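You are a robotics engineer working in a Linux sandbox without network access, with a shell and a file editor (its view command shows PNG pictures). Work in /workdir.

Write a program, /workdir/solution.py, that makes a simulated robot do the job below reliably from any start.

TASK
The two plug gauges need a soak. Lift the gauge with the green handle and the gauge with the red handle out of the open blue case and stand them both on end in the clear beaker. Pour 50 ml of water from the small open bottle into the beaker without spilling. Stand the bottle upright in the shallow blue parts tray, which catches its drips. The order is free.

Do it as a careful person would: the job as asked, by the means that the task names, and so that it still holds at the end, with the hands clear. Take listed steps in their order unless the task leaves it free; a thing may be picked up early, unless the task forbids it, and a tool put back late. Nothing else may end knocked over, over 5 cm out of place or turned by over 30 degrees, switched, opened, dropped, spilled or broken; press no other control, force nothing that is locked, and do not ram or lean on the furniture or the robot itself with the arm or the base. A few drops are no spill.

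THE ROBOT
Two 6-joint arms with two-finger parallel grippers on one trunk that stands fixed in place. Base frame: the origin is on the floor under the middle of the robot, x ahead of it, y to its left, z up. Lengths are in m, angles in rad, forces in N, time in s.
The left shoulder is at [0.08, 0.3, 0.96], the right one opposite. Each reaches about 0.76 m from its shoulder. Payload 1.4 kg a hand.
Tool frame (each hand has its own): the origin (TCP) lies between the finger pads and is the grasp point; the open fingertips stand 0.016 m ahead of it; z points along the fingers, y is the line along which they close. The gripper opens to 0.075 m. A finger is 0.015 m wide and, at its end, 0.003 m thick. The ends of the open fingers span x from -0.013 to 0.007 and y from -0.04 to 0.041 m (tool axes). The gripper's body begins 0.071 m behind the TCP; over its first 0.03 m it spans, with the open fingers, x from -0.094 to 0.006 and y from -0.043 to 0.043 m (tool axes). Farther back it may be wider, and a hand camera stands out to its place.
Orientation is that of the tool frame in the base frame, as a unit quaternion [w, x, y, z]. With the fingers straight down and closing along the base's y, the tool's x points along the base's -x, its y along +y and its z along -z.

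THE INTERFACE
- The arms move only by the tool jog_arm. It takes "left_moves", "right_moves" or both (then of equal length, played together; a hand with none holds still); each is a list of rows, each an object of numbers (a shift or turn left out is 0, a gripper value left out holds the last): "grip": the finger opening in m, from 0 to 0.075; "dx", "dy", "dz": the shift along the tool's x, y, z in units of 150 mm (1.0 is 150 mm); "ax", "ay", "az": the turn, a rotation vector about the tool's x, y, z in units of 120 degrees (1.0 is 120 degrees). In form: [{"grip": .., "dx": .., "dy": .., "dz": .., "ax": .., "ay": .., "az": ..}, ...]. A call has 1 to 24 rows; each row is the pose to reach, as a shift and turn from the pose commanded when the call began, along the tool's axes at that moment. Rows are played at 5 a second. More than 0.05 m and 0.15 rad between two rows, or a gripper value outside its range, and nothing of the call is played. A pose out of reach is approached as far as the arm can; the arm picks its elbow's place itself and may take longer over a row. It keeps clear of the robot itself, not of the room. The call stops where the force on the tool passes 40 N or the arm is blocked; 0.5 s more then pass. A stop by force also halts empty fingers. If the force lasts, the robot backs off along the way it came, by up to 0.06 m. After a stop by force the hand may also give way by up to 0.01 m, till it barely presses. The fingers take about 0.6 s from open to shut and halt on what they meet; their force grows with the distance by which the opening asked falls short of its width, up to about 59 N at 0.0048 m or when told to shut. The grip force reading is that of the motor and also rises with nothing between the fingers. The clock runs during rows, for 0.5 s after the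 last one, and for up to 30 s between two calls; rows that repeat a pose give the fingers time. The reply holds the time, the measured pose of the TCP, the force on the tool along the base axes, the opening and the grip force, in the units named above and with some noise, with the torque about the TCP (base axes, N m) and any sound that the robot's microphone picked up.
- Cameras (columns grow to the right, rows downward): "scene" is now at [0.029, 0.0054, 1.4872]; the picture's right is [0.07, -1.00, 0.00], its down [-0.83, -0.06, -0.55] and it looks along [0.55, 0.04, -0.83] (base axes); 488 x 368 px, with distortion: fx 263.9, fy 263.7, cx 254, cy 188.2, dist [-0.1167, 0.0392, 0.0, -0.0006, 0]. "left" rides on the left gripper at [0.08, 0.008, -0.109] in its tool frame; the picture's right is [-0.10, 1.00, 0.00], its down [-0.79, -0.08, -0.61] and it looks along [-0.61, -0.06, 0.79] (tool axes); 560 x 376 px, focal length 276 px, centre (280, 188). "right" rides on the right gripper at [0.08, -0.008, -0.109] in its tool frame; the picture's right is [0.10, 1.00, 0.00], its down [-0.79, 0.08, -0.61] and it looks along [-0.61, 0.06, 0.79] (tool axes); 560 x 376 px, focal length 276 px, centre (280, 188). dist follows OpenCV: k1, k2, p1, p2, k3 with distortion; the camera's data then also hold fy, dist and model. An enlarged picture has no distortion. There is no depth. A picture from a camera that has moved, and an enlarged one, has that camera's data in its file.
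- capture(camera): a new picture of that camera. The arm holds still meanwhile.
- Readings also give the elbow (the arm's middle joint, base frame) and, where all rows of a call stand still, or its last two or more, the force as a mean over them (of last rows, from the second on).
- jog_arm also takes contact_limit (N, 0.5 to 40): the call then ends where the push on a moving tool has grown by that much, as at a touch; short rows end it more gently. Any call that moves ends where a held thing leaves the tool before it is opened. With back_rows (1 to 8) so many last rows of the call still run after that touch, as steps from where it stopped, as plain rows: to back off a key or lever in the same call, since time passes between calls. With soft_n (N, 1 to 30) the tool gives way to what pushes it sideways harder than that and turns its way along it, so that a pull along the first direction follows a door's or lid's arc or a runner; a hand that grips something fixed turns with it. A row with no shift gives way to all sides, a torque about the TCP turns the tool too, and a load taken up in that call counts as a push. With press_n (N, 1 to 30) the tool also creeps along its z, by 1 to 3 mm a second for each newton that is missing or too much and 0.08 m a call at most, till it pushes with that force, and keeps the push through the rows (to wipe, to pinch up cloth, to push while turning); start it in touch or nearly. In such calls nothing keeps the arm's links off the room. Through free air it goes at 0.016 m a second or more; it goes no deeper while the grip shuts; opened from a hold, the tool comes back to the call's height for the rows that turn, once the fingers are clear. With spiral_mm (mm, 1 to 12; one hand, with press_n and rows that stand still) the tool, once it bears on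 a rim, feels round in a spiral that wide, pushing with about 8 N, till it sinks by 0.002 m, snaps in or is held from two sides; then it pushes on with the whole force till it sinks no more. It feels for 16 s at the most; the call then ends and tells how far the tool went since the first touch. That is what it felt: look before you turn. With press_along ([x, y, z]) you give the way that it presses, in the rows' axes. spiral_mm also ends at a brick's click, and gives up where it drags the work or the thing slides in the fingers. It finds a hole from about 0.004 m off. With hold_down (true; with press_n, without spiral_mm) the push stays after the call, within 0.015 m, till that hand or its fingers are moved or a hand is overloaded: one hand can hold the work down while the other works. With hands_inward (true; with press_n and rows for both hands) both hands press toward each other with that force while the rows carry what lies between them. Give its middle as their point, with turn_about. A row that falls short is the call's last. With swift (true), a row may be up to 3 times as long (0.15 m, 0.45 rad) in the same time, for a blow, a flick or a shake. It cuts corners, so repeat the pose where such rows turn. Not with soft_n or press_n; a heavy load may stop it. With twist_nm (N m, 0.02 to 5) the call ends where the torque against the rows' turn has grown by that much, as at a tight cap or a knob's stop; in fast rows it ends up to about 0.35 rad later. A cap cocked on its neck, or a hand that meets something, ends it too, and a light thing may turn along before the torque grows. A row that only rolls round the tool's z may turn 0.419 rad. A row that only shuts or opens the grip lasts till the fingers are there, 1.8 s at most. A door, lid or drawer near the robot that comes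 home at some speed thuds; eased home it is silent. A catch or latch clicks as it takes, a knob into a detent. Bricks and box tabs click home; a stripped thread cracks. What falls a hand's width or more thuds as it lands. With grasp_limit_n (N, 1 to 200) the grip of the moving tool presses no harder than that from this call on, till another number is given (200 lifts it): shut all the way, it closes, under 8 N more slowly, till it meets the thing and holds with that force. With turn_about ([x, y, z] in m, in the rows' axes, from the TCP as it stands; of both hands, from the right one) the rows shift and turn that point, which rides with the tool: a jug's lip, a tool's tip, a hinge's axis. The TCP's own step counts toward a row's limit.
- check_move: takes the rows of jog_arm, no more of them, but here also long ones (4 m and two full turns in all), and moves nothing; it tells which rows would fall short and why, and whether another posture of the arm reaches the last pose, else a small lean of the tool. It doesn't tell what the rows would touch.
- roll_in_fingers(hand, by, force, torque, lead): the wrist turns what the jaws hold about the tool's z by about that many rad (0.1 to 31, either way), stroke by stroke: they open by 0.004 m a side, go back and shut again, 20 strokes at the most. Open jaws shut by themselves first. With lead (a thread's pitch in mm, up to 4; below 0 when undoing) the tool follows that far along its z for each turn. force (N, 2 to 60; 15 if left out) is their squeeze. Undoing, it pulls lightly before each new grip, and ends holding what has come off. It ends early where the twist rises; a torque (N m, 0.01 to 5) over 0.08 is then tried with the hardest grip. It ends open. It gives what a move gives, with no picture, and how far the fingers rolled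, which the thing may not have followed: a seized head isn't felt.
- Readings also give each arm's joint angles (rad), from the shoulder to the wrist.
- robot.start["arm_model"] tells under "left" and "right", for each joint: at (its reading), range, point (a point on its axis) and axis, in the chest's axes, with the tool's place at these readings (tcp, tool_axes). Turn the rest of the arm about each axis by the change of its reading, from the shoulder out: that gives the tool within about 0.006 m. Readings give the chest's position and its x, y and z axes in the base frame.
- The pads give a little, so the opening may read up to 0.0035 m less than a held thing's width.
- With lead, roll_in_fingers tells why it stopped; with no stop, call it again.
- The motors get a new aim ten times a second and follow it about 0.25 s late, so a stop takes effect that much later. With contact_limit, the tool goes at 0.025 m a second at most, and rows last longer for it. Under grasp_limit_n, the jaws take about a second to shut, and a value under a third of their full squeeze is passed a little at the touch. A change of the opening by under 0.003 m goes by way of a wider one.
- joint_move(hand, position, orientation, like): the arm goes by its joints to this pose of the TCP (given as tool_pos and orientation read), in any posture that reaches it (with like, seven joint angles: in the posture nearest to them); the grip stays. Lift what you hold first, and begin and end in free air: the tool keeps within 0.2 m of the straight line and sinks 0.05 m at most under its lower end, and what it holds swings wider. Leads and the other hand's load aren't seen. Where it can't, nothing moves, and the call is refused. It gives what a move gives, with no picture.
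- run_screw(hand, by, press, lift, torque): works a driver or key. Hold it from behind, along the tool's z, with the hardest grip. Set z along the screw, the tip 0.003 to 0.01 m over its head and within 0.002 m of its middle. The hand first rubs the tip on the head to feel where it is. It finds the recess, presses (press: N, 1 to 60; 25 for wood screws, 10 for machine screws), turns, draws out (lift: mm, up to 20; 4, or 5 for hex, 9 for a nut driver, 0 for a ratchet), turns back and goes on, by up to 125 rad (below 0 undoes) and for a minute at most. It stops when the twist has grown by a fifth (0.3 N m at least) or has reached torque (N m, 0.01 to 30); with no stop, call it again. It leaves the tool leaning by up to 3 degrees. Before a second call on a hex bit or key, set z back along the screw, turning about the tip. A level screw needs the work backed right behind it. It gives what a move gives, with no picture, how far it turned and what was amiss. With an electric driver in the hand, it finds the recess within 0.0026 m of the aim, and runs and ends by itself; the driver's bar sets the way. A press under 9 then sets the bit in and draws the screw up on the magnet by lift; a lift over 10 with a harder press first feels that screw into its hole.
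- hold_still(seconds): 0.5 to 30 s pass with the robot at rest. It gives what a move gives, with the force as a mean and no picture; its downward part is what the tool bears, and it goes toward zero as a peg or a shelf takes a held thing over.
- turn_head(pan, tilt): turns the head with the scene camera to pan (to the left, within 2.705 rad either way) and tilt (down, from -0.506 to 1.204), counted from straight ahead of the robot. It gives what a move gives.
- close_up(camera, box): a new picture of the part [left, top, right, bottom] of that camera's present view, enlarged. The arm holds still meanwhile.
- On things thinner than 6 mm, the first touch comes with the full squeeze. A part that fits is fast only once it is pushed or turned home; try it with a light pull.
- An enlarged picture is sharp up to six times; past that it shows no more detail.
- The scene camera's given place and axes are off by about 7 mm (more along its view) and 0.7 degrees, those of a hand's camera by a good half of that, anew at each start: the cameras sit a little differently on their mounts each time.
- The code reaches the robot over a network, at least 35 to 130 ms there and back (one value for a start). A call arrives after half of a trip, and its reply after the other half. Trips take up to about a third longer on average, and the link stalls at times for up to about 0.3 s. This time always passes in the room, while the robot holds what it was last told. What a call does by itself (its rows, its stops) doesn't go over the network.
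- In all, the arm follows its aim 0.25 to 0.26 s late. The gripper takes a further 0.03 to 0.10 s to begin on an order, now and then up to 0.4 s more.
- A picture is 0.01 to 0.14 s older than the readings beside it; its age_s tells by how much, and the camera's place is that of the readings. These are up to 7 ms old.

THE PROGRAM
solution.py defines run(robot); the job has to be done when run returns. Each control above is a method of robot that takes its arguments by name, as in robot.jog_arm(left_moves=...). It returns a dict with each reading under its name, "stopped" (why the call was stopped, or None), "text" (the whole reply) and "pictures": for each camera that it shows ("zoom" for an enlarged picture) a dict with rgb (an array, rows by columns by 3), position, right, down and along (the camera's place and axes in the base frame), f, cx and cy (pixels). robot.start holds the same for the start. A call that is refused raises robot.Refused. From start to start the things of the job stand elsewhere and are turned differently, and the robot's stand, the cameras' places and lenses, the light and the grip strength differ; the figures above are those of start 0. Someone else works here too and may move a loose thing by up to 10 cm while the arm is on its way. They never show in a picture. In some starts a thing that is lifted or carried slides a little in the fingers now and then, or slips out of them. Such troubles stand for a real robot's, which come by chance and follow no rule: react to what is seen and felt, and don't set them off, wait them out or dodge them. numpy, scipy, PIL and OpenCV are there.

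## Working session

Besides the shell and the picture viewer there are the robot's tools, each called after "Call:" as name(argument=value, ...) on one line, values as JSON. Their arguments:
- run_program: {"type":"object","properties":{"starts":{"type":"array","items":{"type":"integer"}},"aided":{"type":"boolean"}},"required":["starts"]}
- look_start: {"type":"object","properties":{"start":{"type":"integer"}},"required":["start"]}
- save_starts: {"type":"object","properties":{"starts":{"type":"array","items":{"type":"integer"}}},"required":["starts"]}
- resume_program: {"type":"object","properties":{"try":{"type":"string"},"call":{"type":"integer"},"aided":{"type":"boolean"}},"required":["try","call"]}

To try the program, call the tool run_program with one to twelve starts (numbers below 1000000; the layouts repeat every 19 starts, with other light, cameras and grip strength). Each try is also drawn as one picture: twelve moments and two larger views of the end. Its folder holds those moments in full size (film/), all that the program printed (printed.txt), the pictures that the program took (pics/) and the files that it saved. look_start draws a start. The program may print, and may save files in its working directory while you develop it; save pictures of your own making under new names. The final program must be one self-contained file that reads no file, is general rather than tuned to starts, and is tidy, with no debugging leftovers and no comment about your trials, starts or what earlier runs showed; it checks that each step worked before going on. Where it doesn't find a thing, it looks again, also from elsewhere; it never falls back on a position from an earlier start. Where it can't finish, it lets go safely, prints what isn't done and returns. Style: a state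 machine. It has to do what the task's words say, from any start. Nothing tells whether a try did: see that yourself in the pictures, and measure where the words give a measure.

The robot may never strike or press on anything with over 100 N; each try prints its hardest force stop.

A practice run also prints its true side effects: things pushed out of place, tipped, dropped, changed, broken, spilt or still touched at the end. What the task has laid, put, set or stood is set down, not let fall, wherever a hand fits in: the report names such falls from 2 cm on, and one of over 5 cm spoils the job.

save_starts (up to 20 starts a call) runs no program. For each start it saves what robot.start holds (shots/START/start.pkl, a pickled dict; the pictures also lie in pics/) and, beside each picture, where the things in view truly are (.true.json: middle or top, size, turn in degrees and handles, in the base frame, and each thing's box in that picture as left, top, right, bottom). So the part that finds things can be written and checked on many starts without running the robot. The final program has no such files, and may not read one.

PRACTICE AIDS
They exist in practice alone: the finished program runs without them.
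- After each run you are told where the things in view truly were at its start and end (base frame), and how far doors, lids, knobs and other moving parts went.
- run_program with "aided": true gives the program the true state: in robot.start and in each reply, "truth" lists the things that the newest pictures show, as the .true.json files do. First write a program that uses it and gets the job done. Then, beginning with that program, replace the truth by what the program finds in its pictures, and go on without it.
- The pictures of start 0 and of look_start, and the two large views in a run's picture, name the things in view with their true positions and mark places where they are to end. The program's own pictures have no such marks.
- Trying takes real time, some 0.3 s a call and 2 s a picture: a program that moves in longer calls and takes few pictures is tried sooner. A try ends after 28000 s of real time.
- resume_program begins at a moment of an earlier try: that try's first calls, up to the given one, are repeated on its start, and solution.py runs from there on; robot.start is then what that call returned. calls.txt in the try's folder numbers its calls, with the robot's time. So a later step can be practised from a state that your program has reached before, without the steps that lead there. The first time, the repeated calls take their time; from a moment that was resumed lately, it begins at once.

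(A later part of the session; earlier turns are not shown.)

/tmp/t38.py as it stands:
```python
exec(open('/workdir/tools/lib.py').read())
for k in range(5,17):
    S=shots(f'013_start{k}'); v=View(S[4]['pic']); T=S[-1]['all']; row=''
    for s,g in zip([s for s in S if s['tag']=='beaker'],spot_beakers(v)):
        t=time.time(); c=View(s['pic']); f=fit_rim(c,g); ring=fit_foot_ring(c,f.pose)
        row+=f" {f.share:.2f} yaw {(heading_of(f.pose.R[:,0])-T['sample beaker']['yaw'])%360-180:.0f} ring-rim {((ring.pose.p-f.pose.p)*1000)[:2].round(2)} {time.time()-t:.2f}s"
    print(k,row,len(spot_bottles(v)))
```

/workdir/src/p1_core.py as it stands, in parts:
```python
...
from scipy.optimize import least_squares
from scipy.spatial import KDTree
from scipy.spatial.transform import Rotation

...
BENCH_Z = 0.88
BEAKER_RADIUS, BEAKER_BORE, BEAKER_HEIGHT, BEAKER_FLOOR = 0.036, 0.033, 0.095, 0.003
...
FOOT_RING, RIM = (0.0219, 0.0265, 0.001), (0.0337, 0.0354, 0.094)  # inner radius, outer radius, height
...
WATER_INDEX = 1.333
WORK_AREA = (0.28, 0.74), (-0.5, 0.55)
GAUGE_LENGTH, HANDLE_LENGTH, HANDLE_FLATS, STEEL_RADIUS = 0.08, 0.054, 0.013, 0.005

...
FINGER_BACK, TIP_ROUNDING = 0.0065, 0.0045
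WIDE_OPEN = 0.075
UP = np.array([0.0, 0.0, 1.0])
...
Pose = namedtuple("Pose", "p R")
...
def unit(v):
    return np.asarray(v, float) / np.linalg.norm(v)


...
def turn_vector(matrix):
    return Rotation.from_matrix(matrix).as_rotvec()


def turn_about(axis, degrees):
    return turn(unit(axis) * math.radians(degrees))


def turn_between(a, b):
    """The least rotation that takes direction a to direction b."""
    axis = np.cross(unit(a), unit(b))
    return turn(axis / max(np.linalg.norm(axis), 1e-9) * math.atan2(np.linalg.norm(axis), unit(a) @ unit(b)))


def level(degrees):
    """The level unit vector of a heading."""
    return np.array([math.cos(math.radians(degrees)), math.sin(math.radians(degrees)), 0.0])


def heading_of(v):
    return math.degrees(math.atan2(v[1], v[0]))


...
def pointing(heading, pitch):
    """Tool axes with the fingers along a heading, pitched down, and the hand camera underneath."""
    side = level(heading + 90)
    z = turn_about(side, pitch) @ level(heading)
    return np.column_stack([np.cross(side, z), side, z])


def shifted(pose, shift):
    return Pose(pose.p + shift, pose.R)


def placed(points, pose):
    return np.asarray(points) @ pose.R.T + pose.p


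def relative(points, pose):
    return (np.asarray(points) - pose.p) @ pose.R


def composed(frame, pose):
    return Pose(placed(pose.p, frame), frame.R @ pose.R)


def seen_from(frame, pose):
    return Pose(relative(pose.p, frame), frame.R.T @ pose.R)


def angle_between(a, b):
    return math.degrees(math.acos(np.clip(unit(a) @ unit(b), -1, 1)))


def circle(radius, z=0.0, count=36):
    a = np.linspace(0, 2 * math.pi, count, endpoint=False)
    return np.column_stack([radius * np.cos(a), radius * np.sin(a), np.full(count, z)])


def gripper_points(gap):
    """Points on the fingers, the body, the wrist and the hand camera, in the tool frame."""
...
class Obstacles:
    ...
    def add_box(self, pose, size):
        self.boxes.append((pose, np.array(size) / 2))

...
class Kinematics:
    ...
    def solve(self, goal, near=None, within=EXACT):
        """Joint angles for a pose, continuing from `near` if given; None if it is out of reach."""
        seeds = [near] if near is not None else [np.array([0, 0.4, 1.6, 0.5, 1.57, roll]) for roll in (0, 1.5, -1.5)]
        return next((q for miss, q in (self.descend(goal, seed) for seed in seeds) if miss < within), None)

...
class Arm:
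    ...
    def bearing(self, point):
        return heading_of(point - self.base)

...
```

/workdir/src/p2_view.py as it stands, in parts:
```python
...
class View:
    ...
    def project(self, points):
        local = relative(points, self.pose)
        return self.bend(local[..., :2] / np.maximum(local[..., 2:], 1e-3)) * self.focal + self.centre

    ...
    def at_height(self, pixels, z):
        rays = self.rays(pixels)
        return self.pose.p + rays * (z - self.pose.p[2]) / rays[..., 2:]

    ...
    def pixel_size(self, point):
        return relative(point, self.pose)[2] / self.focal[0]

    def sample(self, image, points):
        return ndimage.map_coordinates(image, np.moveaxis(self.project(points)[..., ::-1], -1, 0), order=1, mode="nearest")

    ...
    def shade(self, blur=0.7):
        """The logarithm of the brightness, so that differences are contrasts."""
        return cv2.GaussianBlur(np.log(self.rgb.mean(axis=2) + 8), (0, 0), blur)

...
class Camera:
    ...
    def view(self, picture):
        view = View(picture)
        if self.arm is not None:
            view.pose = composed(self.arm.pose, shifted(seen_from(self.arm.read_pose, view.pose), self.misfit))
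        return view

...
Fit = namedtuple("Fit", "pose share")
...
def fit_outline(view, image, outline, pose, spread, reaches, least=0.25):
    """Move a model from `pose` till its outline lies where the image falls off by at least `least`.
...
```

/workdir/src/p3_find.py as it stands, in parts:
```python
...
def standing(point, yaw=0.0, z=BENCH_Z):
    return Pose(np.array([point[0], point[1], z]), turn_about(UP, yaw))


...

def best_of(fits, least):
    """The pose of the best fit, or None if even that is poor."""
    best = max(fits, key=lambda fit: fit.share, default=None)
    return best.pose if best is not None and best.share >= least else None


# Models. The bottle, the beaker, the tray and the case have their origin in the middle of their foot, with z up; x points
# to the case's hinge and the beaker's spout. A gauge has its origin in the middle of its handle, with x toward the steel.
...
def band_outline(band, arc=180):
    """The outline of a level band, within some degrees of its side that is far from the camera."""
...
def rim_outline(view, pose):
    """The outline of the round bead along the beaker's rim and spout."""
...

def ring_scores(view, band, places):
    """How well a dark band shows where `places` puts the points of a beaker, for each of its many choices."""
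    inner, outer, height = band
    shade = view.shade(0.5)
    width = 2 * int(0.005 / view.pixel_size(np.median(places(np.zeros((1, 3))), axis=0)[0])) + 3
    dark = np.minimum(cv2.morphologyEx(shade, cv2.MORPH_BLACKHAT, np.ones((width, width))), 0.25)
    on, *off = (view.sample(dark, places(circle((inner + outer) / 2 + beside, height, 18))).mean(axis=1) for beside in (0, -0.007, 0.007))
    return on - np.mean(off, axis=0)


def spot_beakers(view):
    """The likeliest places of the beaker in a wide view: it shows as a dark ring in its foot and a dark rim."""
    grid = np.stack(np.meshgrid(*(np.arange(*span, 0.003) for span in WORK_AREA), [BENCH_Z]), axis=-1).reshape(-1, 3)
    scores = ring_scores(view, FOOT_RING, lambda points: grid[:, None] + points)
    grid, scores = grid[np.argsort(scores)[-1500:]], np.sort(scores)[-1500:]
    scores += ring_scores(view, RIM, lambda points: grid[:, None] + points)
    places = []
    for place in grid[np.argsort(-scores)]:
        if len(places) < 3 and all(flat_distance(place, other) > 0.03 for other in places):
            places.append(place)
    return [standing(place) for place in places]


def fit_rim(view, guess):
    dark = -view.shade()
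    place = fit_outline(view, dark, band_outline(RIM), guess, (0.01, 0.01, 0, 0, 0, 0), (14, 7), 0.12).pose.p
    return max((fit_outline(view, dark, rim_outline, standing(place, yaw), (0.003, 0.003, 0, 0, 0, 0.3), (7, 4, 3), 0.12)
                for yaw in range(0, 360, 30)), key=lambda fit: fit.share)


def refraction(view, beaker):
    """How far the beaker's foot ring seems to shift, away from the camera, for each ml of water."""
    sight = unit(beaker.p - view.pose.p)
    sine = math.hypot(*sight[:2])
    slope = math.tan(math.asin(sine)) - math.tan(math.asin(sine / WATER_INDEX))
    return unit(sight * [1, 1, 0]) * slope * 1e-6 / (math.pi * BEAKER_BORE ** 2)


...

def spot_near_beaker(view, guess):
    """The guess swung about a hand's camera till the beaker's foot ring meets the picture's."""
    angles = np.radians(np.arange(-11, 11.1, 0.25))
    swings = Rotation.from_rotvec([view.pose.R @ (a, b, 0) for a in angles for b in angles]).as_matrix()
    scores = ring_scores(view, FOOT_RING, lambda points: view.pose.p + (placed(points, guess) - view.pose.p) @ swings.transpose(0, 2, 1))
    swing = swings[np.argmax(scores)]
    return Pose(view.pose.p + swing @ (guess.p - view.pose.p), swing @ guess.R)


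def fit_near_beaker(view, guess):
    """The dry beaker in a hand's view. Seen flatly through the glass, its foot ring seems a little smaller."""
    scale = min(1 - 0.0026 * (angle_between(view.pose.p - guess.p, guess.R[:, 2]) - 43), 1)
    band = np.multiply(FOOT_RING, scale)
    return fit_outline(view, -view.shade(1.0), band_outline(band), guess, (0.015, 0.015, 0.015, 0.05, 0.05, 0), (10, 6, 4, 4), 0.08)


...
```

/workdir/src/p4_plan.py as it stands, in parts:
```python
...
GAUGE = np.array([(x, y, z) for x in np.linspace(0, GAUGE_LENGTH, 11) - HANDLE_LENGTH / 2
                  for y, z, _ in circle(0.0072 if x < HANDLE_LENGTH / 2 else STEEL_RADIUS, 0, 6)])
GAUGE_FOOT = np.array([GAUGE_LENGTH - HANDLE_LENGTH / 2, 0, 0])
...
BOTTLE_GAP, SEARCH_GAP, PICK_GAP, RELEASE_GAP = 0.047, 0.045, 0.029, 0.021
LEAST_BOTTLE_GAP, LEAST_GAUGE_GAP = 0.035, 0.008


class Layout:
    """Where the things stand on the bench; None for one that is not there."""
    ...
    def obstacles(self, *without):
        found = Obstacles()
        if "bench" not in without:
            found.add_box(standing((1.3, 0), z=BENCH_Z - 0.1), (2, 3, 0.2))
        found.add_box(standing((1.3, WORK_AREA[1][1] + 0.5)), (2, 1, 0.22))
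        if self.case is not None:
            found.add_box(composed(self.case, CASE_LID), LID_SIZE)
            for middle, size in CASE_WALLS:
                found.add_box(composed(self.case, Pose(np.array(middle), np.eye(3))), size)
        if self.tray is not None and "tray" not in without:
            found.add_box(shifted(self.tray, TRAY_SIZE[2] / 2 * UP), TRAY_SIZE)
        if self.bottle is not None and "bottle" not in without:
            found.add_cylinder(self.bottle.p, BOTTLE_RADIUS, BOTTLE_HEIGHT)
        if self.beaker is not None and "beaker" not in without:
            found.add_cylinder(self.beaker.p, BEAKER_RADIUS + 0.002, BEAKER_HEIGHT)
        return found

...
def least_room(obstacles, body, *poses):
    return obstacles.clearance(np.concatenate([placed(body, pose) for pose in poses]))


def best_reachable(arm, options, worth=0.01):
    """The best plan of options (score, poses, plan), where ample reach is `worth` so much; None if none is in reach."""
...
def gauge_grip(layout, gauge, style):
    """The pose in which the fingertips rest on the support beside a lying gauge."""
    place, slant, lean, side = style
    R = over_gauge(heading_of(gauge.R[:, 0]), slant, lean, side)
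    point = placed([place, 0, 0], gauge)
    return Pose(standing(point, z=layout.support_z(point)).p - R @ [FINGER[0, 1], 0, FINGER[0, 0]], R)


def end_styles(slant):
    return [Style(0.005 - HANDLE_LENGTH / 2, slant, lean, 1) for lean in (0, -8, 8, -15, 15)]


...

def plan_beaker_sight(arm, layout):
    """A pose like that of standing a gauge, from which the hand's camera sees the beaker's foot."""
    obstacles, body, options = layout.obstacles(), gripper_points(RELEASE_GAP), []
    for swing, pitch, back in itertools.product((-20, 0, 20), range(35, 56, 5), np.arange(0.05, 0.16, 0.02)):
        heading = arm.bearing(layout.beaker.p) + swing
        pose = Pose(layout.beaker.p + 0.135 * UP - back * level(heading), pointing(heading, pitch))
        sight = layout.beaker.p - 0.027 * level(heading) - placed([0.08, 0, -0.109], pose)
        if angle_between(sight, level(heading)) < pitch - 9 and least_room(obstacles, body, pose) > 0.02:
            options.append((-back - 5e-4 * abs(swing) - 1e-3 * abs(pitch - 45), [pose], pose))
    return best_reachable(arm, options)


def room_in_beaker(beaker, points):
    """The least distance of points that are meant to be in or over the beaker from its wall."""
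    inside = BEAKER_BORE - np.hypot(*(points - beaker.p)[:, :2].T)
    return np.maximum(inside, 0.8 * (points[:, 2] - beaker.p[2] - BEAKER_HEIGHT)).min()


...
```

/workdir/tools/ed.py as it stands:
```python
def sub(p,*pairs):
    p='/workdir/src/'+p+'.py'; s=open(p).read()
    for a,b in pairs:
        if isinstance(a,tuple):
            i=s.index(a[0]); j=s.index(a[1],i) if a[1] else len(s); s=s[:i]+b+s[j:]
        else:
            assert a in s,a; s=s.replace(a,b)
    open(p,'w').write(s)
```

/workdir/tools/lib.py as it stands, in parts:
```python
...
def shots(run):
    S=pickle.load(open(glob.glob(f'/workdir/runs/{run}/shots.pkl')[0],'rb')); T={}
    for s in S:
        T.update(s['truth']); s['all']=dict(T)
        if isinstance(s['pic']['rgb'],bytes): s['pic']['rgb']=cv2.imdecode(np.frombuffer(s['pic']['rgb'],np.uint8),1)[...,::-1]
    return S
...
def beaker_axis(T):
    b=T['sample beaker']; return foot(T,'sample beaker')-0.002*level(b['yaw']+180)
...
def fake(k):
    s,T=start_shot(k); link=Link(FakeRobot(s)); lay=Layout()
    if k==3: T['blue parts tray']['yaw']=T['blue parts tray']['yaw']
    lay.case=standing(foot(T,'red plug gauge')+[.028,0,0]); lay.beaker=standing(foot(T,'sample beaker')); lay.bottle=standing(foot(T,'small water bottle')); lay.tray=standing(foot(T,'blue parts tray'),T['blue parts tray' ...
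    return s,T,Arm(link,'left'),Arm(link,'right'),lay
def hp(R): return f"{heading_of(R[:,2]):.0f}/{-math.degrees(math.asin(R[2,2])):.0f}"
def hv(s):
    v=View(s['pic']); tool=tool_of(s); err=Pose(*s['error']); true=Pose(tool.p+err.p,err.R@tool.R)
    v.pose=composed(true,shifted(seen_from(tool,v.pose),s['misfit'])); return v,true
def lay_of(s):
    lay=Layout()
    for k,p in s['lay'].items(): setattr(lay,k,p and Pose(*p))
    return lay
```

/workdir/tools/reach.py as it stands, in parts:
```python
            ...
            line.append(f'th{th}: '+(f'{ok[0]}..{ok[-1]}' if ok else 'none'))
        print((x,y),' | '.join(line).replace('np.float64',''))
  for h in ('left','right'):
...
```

View /workdir/view/a.png

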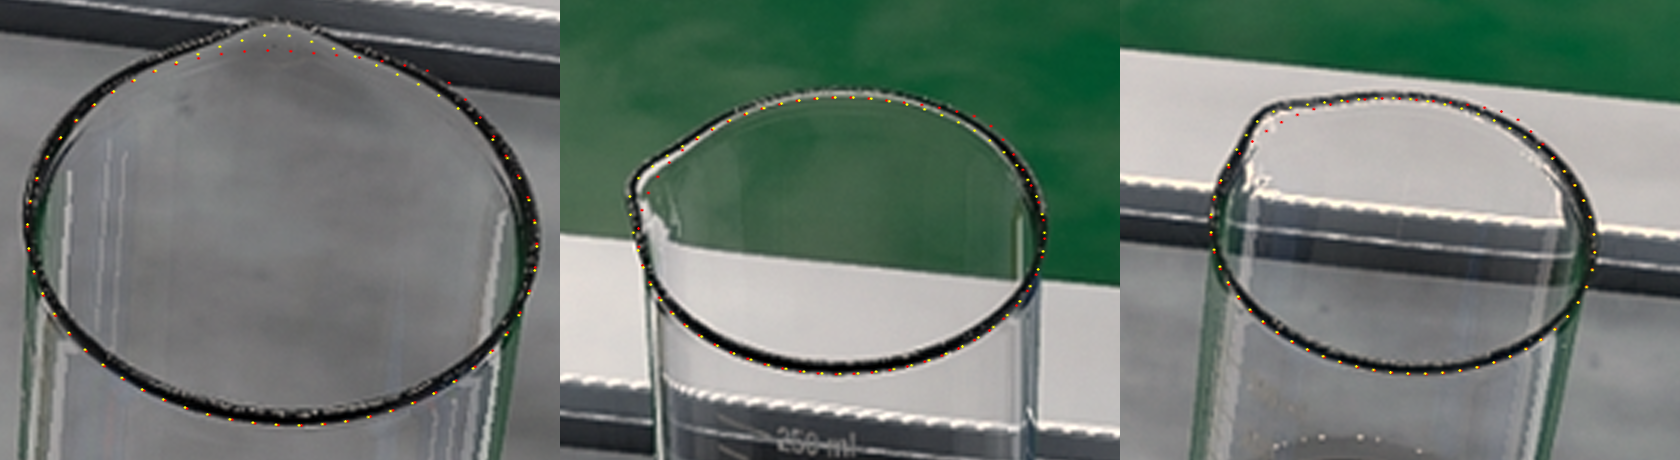

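```bash
cd /workdir; python - <<'E'
exec(open('/workdir/tools/ed.py').read())
sub('p3_find',(('def fit_rim','def refraction'),'''def fit_rim(view, guess):
    """The beaker as its rim shows it from afar."""
    dark = -view.shade()
    place = fit_outline(view, dark, band_outline(RIM), guess, (0.01, 0.01, 0, 0, 0, 0), (14, 7), 0.12).pose.p
    pose, share = max((fit_outline(view, dark, rim_outline, standing(place, yaw), (0.008, 0.008, 0.008, 0, 0, 0.3), (7, 4, 3), 0.12)
                       for yaw in range(0, 360, 30)), key=lambda fit: fit.share)
    middle = view.at_height(view.project(pose.p + RIM[2] * UP), BENCH_Z + RIM[2])
    return Fit(standing(middle, heading_of(pose.R[:, 0])), share)


'''))
E
python /tmp/t38.py
```

```text
5  0.95 yaw -3 ring-rim [-1.36 -0.27] 1.95s 0.28 yaw 5 ring-rim [0.18 0.93] 2.23s 1
6  0.95 yaw -1 ring-rim [-1.55 -0.1 ] 1.59s 0.33 yaw 166 ring-rim [ 5.51 -1.46] 2.07s 1
7  0.77 yaw 20 ring-rim [-0.01  1.07] 2.08s 0.21 yaw -35 ring-rim [5.47 1.26] 2.08s 1
8  0.93 yaw 2 ring-rim [-1.76 -0.76] 2.10s 0.22 yaw -87 ring-rim [-5.49  0.34] 2.05s 1
9  0.93 yaw -0 ring-rim [-0.78 -0.36] 1.96s 0.24 yaw -70 ring-rim [ 0.28 -0.16] 1.90s 1
10  0.90 yaw 0 ring-rim [-0.89  0.04] 1.93s 0.24 yaw 112 ring-rim [-0.45 -8.59] 1.95s 1
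11  0.97 yaw 1 ring-rim [-1.44  0.8 ] 1.96s 0.19 yaw -69 ring-rim [-0.22 -2.31] 1.84s 1
12  0.90 yaw 3 ring-rim [-1.19 -0.54] 2.11s 0.22 yaw -100 ring-rim [-5.85  0.58] 2.26s 1
13  0.72 yaw -113 ring-rim [-0.26 -0.58] 2.07s 0.22 yaw -115 ring-rim [ 5.73 -3.44] 1.93s 1
14  0.82 yaw -1 ring-rim [-0.86  0.06] 1.76s 0.24 yaw -18 ring-rim [-2.27 -0.6 ] 2.02s 1
15  0.78 yaw 2 ring-rim [-0.37 -0.22] 1.99s 0.29 yaw 15 ring-rim [-0.74 -2.76] 2.01s 1
16  0.92 yaw -2 ring-rim [-1.27  0.02] 1.79s 0.27 yaw 160 ring-rim [3.65 3.54] 1.92s 1
```

```bash
cd /workdir; python - <<'E'
exec(open('/workdir/tools/ed.py').read())
sub('p3_find',(('def fit_rim','def refraction'),'''def refit_rim(view, guess):
    """The beaker as its rim shows it from afar, from a close guess."""
    pose, share = fit_outline(view, -view.shade(), rim_outline, guess, (0.008, 0.008, 0.008, 0, 0, 0.3), (7, 4, 3), 0.12)
    middle = view.at_height(view.project(pose.p + RIM[2] * UP), BENCH_Z + RIM[2])
    return Fit(standing(middle, heading_of(pose.R[:, 0])), share)


def fit_rim(view, guess):
    place = fit_outline(view, -view.shade(), band_outline(RIM), guess, (0.01, 0.01, 0, 0, 0, 0), (14, 7), 0.12).pose.p
    return best_fit(refit_rim(view, standing(place, yaw)) for yaw in range(0, 360, 30))


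'''),(('def best_of','# Models.'),'''def best_fit(fits):
    return max(fits, key=lambda fit: fit.share, default=Fit(None, 0.0))


def best_of(fits, least):
    """The pose of the best fit, or None if even that is poor."""
    best = best_fit(fits)
    return best.pose if best.share >= least else None


'''),(('def ring_scores','def spot_beakers'),'''def ring_scores(view, band, places):
    """How well a dark band shows where `places` puts the points of a beaker, for each of its many choices."""
    inner, outer, height = band
    size = view.pixel_size(np.median(places(height * UP[None]), axis=0)[0])
    width = 2 * int(0.004 / size) + 3
    dark = np.minimum(cv2.morphologyEx(view.shade(0.5), cv2.MORPH_BLACKHAT, np.ones((width, width))), 0.3)
    dark = cv2.GaussianBlur(dark, (0, 0), 0.0008 / size)
    on, *off = (view.sample(dark, places(circle((inner + outer) / 2 + beside, height, 24))).mean(axis=1)
                for beside in (0, -0.007, 0.007))
    return on - np.mean(off, axis=0)


'''),(('def spot_near_beaker','def fit_near_beaker'),'''def spot_near_beaker(view, guess, band, degrees):
    """The guess swung about a hand's camera, by some degrees at most, till a band of the beaker meets the picture's."""
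    angles = np.radians(np.linspace(-degrees, degrees, 75))
    swings = Rotation.from_rotvec([view.pose.R @ (a, b, 0) for a in angles for b in angles]).as_matrix()
    eye = view.pose.p
    scores = ring_scores(view, band, lambda points: eye + (placed(points, guess) - eye) @ swings.transpose(0, 2, 1))
    swing = swings[np.argmax(scores)]
    return Pose(eye + swing @ (guess.p - eye), swing @ guess.R)


def fit_near_rim(view, guess, within):
    """The beaker as its rim shows it to a hand's camera, within some distance of the guess."""
    def outline(view, pose):
        return rim_outline(view, composed(pose, foot)) + [*foot.p, 0, 0]
    foot, top = Pose(-RIM[2] * UP, np.eye(3)), Pose(RIM[2] * UP, np.eye(3))
    sight, fits = composed(guess, top).p - view.pose.p, []
    for farther in (-0.4, 0, 0.4):
        start = spot_near_beaker(view, shifted(guess, farther * within * unit(sight)), RIM, math.degrees(within / np.linalg.norm(sight)))
        fits.append(fit_outline(view, -view.shade(), outline, composed(start, top), (*[within / 4] * 3, 0.03, 0.03, 0), (6, 4, 3, 3), 0.15))
    pose, share = best_fit(fits)
    return Fit(composed(pose, foot), share)


'''),('def fit_near_beaker(view, guess):','def fit_near_foot(view, guess):'))
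sub('p4_plan',(('def plan_beaker_sight',None),'''def room_in_beaker(points):
    """The least distance from the wall, for sets of points that are meant to be in or over the beaker."""
    inside = BEAKER_BORE - np.hypot(points[..., 0], points[..., 1])
    return np.maximum(inside, 0.8 * (points[..., 2] - BEAKER_HEIGHT)).min(axis=-1)


def room_from_gauge(gauge, points):
    local = relative(points, gauge)
    local[..., 0] -= np.clip(local[..., 0], -HANDLE_LENGTH / 2, GAUGE_FOOT[0])
    return np.linalg.norm(local, axis=-1).min(axis=-1) - STEEL_RADIUS


def resting_lean(feet, axis):
    """How far a gauge that is let go at places on the beaker's floor will lean, once its handle has met the wall."""
    off = np.hypot(feet[:, 0], feet[:, 1])
    along = feet[:, :2] @ unit(-axis[:2]) if angle_between(axis, -UP) > 9 else -off
    span = np.sqrt(np.maximum(along ** 2 + (BEAKER_BORE - HANDLE_FLATS / 2) ** 2 - off ** 2, 0)) - along
    return np.degrees(np.arcsin(span / GAUGE_LENGTH))


def foot_at(held, place, R):
    """The tool pose that brings the held gauge's steel end to a place."""
    return Pose(place - R @ placed(GAUGE_FOOT, held), R)


Stand = namedtuple("Stand", "score high middle down")


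def plan_gauge_stand(arm, layout, held, standing_gauges, reserve):
    """Tool poses with the held gauge over the beaker, half way down and just over its floor, with reach in reserve."""
    beaker, obstacles, options = layout.beaker.p, layout.obstacles("beaker"), []
    body, fingers = gripper_points(RELEASE_GAP), gripper_points(RELEASE_GAP - 0.002)
    inner = np.r_[fingers[fingers[:, 2] > -0.06], placed(GAUGE, held)] - placed(GAUGE_FOOT, held)
    way_down = np.concatenate([circle(STEEL_RADIUS, z, 6) for z in np.linspace(0.01, 0.08, 8)])
    spots = np.array(list(itertools.product(np.arange(-0.014, 0.023, 0.002), np.arange(-0.012, 0.013, 0.003), DROPS)))
    for swing, pitch in itertools.product(range(-45, 46, 15), range(17, 48, 3)):
        heading = arm.bearing(beaker) + swing
        R = pointing(heading, pitch)
        if angle_between(R @ held.R[:, 0], -UP) > 18:
            continue
        feet = spots @ turn_about(UP, heading).T + BEAKER_FLOOR * UP
        points = feet[:, None] + np.r_[inner @ R.T, way_down]
        room = np.min([room_in_beaker(points), *(room_from_gauge(other, beaker + points) for other in standing_gauges)], axis=0)
        scores = np.minimum(room, 0.003) + 0.5 * room - 0.8 * spots[:, 2] - 3e-4 * np.maximum(resting_lean(feet, R @ held.R[:, 0]) - 17, 0)
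        if not standing_gauges:
            scores += 0.5 * np.minimum(spots[:, 1], 0.006) + 6e-5 * min(swing, 30)
        best = np.argmax(scores)
        down = foot_at(held, beaker + feet[best], R)
        around = least_room(obstacles, body, down)
        if room[best] > -0.002 and around > 0.004:
            score = scores[best] + 0.4 * min(around, 0.016) - 2e-5 * abs(swing)
            for flatter in (0, 6, 12):
                high = foot_at(held, beaker + (BEAKER_HEIGHT + 0.02) * UP, pointing(heading, pitch - flatter))
                middle = foot_at(held, standing(beaker + feet[best], z=BENCH_Z + 0.055).p, pointing(heading, pitch - flatter / 2))
                farther = [shifted(pose, reserve * level(heading - swing)) for pose in (down, middle, high)]
                options.append((score - 1e-5 * flatter, farther, Stand(score, high, middle, down)))
    return best_reachable(arm, options, 0.003)


def plan_beaker_sight(arm, layout, held, heading):
    """A pose near a heading, with the held gauge short of the beaker, from which the hand's camera sees the whole rim."""
    obstacles, options = layout.obstacles(), []
    body, top = np.r_[gripper_points(RELEASE_GAP), placed(GAUGE, held)], layout.beaker.p + BEAKER_HEIGHT * UP
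    for swing, pitch, back in itertools.product((0, -15, 15, -30, 30), range(36, 57, 4), np.arange(0.06, 0.17, 0.01)):
        way = level(heading + swing)
        pose = Pose(top + 0.105 * UP - back * way, pointing(heading + swing, pitch))
        sight = top - BEAKER_RADIUS * way - placed(HAND_CAMERA, pose)
        if angle_between(sight, way) < pitch - 12 and least_room(obstacles, body, pose) > 0.025:
            options.append((-back - 1e-3 * abs(swing) - 2e-3 * abs(pitch - 44), [pose], pose))
    return best_reachable(arm, options)


def plan_slant(arm, layout, standing_gauges):
    """The slant of the fingers to a gauge with which it is best stood in the beaker."""
    def score(slant):
        gauge = standing((0, 0), z=BENCH_Z + 0.007)
        held = seen_from(gauge_grip(Layout(), gauge, end_styles(slant)[0]), gauge)
        plan = plan_gauge_stand(arm, layout, held, standing_gauges, 0.012)
        return -1 if plan is None else plan.score
    return max((16, 22, 28, 34), key=score)
'''),('LEAST_BOTTLE_GAP, LEAST_GAUGE_GAP = 0.035, 0.008\n','LEAST_BOTTLE_GAP, LEAST_GAUGE_GAP = 0.035, 0.008\nDROPS = (0.003, 0.006, 0.009, 0.012)  # heights over the floor at which a gauge may be let go, if the fingers need room\n'),
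('''        found.add_box(standing((1.3, WORK_AREA[1][1] + 0.5)), (2, 1, 0.22))
''','''        edge = max([CONTROLS_Y] + [pose.p[1] + 0.08 for pose in vars(self).values() if pose is not None])
        found.add_box(standing((1.3, edge + 0.5)), (2, 1, 0.22))
'''))
sub('p1_core',('WIDE_OPEN = 0.075','HAND_CAMERA = np.array([0.08, 0.0, -0.109])\nWIDE_OPEN = 0.075'),('WORK_AREA = (0.28, 0.74), (-0.5, 0.55)','WORK_AREA = (0.28, 0.74), (-0.5, 0.55)\nCONTROLS_Y = 0.49  # the belt\'s controls stand on the bench somewhere left of this'),('from scipy.spatial import KDTree\n',''))
E
cat > /tmp/t24.py <<'E'
exec(open('/workdir/tools/lib.py').read())
for k,far in [(2,0),(9,0),(17,0),(18,0),(4,0),(10,0),(10,.015),(13,0),(13,.015),(13,.03),(13,.045)]:
    s,T,L,A,lay=fake(k); lay.bottle=standing(lay.tray.p); t0=time.time(); o=f'{k:2d} {far}'; st=[]
    lay.beaker=shifted(lay.beaker,far*level(A.bearing(lay.beaker.p)))
    for n in range(2):
        sl=plan_slant(A,lay,st); G=standing((.44,-.28),100,.887); held=seen_from(gauge_grip(Layout(),G,end_styles(sl)[0]),G)
        r=plan_gauge_stand(A,lay,held,st,.004)
        if r is None: o+=' None'; break
        g=composed(r.down,held); ft=placed(GAUGE_FOOT,g); rest=resting_lean((ft-lay.beaker.p)[None],g.R[:,0])[0]
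        fg=gripper_points(.019); P=placed(np.r_[fg[fg[:,2]>-.06],placed(GAUGE,held)],r.down); sp=plan_beaker_sight(A,lay,held,heading_of(r.down.R[:,2]))
        o+=f" | sl{sl} {hp(r.down.R)} fl{hp(r.high.R)[-3:]} room {room_in_beaker(P-lay.beaker.p)*1000:.1f} {[round(room_from_gauge(x,P)*1000,1) for x in st]} lean {angle_between(g.R[:,0],-UP):.0f} rest {rest:.0f} foot {np.round((ft-lay.beaker.p)*1000)} elbow {A.kinematics.solve(r.down)[2]:.2f} sight {sp and hp(sp.R)}"
        ax=unit(g.R[:,0]*[1,1,0])*math.sin(math.radians(rest))-UP*math.cos(math.radians(rest)); ft[2]=.883
        st.append(Pose(ft-ax*GAUGE_FOOT[0],turn_between([1,0,0],ax)))
    print(o.replace('np.float64',''),f'{time.time()-t0:.1f}s')
E
python /tmp/t24.py
cat > /tmp/t41.py <<'E'
exec(open('/workdir/tools/lib.py').read())
for k in (4,17,18,20,28):
    S=shots(f'014_start{k}'); T=S[-1]['all']
    for s in S:
        if s['tag'] in('sight','mid'):
            b=lay_of(s).beaker
            if s['tag']=='mid': s['error']=err
            v,tool=hv(s); t=time.time()
            f=fit_near_rim(v,b,.045 if s['tag']=='sight' else .012); e0=Pose(*s['error'])
            up=turn_between(f.pose.R[:,2],UP); err=(e0.p+b.p+up@(tool.p-f.pose.p)-tool.p,up@e0.R)
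            print(k,s['tag'],round(f.share,2),((err[0]-(b.p-beaker_axis(T)))*1000).round(1),np.degrees(turn_vector(err[1])).round(1),f'el {math.degrees(math.asin(unit(v.pose.p-b.p-.094*UP)[2])):.0f} {time.time()-t:.1f}s')
for run in ('011_start1','011_start2','011_start3','012_start2'):
    S=shots(run)
    for i,s in enumerate(S):
        if s['cam']=='left' and s['zoom']:
            v,_=hv(S[i-1]); g=spot_near_beaker(v,lay_of(s).beaker,FOOT_RING,11); f=fit_near_foot(hv(s)[0],g); print(run,i,round(f.share,2),((f.pose.p-g.p)*1000).round(1))
E
python /tmp/t41.py; python /tmp/t38.py | cut -c1-50
```

```text
 2 0 | sl34 67/44 fl/38 room 3.6 [] lean 10 rest 17 foot [-5.  4.  6.] elbow 1.37 sight 67/52 | sl34 37/44 fl/44 room 3.6 [(3.0)] lean 10 rest 17 foot [ 5. -4.  6.] elbow 1.47 sight 37/56 21.6s
 9 0 | sl34 77/44 fl/38 room 3.6 [] lean 10 rest 17 foot [-5.  3.  6.] elbow 1.41 sight 77/56 | sl34 47/44 fl/44 room 3.6 [(3.0)] lean 10 rest 17 foot [ 6. -3.  6.] elbow 1.51 sight 47/56 22.6s
17 0 | sl34 49/44 fl/32 room 3.6 [] lean 10 rest 17 foot [-3.  5.  6.] elbow 0.93 sight 49/48 | sl34 19/44 fl/32 room 3.6 [(3.0)] lean 10 rest 17 foot [ 4. -5.  6.] elbow 0.93 sight 19/48 19.9s
18 0 | sl34 52/44 fl/32 room 3.6 [] lean 10 rest 17 foot [-3.  5.  6.] elbow 0.65 sight 52/44 | sl34 22/44 fl/32 room 3.6 [(3.0)] lean 10 rest 17 foot [ 4. -5.  6.] elbow 0.65 sight 22/44 22.6s
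 4 0 | sl28 46/38 fl/26 room 4.0 [] lean 10 rest 16 foot [1. 5. 6.] elbow 0.58 sight 46/44 | sl28 31/38 fl/26 room 0.8 [(1.1)] lean 10 rest 15 foot [ 8. -6.  6.] elbow 0.66 sight 31/44 27.8s
10 0 | sl22 53/32 fl/20 room 0.9 [] lean 10 rest 14 foot [-1.  8.  6.] elbow 0.85 sight 53/44 | sl22 23/32 fl/20 room 1.1 [(1.9)] lean 10 rest 13 foot [9. 0. 6.] elbow 0.82 sight 23/44 29.6s
10 0.015 | sl22 53/32 fl/20 room 0.9 [] lean 10 rest 14 foot [-1.  8.  6.] elbow 0.63 sight 53/44 | sl22 38/32 fl/20 room 0.5 [(0.6)] lean 10 rest 16 foot [ 7. -2.  6.] elbow 0.73 sight 38/44 33.2s
13 0 | sl16 37/29 fl/17 room -0.1 [] lean 13 rest 16 foot [1. 5. 6.] elbow 0.64 sight 37/44 | sl16 37/26 fl/14 room -0.6 [(-0.7)] lean 10 rest 16 foot [ 7. -2.  9.] elbow 0.85 sight 37/44 28.0s
13 0.015 | sl16 37/26 fl/14 room -1.7 [] lean 10 rest 13 foot [ 3. 10.  6.] elbow 0.55 sight 37/40 | sl28 37/29 fl/17 room -1.4 [(-0.8)] lean 1 rest 21 foot [2. 1. 6.] elbow 0.66 sight 37/40 31.8s
13 0.03 | sl16 37/20 fl/14 room 0.2 [] lean 4 rest 27 foot [ 3. 10. 15.] elbow 0.75 sight 37/40 | sl22 37/23 fl/11 room 1.0 [(2.8)] lean 1 rest 21 foot [ 2.  1. 15.] elbow 0.74 sight 37/40 35.4s
13 0.045 | sl22 52/17 fl/11 room -2.0 [] lean 5 rest 28 foot [ 1. 12. 15.] elbow 0.73 sight 52/36 | sl22 37/17 fl/11 room -0.8 [(1.8)] lean 5 rest 29 foot [10.  7. 15.] elbow 0.78 sight 37/40 34.0s
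4 sight 0.69 [ 5.5 -1.2 -3.9] [0.4 4.3 0. ] el 26 0.9s
4 mid 0.32 [10.  -5.   1.4] [3.5 3.3 0.1] el 11 0.8s
17 sight 0.7 [ 2.6  0.  -1.3] [-1.5  3.   0. ] el 33 0.8s
17 mid 0.65 [ 1.9 -4.2 -6.1] [-1.3  3.6  0. ] el 26 0.8s
17 sight 0.68 [-1.4  3.2 -2.6] [-1.2  0.3  0. ] el 25 0.7s
17 mid 0.49 [ 0.7 -3.3 -5.3] [-2.2  0.7  0. ] el 14 0.9s
18 sight 0.81 [-7.5  5.3  3. ] [ 2.7 -0.6  0. ] el 33 0.8s
18 mid 0.7 [-11.8   5.7   4.4] [ 2.4 -0.6  0. ] el 17 1.0s
20 sight 0.71 [-4.7  6.5 10.7] [4.4 0.5 0. ] el 33 0.7s
20 mid 0.65 [-7.3  6.6  8.3] [ 3.9  1.7 -0. ] el 26 1.1s
20 sight 0.49 [-3.5  6.  11. ] [-0.3  0.9  0. ] el 30 1.0s
20 mid 0.58 [-8.5  2.3  8. ] [1.  1.3 0. ] el 25 1.1s
28 sight 0.92 [  4.   -3.7 -10.1] [-4.  2.  0.] el 33 0.8s
28 mid 0.59 [  2.5  -3.9 -14.8] [-4.   2.2  0. ] el 24 0.9s
28 sight 0.9 [ 1.4  0.  -8.2] [-4.1  1.8  0. ] el 33 0.6s
28 mid 0.33 [ 8.6  0.9 -1.9] [-1.8  2.8  0.1] el 27 0.7s
011_start1 25 1.0 [ 3.2 -2.6 -4.6]
011_start1 51 1.0 [-0.8 -2.7 -2.6]
011_start2 34 0.92 [-1.1  5.9  4.9]
011_start2 50 0.91 [-0.   4.1  2.8]
011_start2 64 0.92 [  1.9 -10.  -10.9]
011_start2 88 0.83 [-1.5  1.7 -0.6]
011_start2 106 0.92 [ 0.3  0.2 -1. ]
011_start3 25 1.0 [-0.  -1.  -2.7]
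012_start2 18 0.88 [-0.6  1.2  1.5]
5  0.95 yaw -3 ring-rim [-1.36 -0.27] 1.34s 0.00 y
6  0.95 yaw -1 ring-rim [-1.55 -0.1 ] 1.10s 0.33 y
7  0.77 yaw 20 ring-rim [-0.01  1.07] 1.24s 0.21 y
8  0.93 yaw 2 ring-rim [-1.76 -0.76] 1.30s 0.20 ya
9  0.93 yaw -0 ring-rim [-0.78 -0.36] 1.50s 0.24 y
10  0.90 yaw 0 ring-rim [-0.89  0.04] 1.63s 0.23 y
11  0.97 yaw 1 ring-rim [-1.44  0.8 ] 1.21s 0.19 y
12  0.90 yaw 3 ring-rim [-1.19 -0.54] 1.20s 0.22 y
13  0.72 yaw -113 ring-rim [-0.26 -0.58] 1.56s 0.2
14  0.82 yaw -1 ring-rim [-0.86  0.06] 1.73s 0.24 
15  0.78 yaw 2 ring-rim [-0.37 -0.22] 1.53s 0.29 y
16  0.92 yaw -2 ring-rim [-1.27  0.02] 1.68s 0.30 
```

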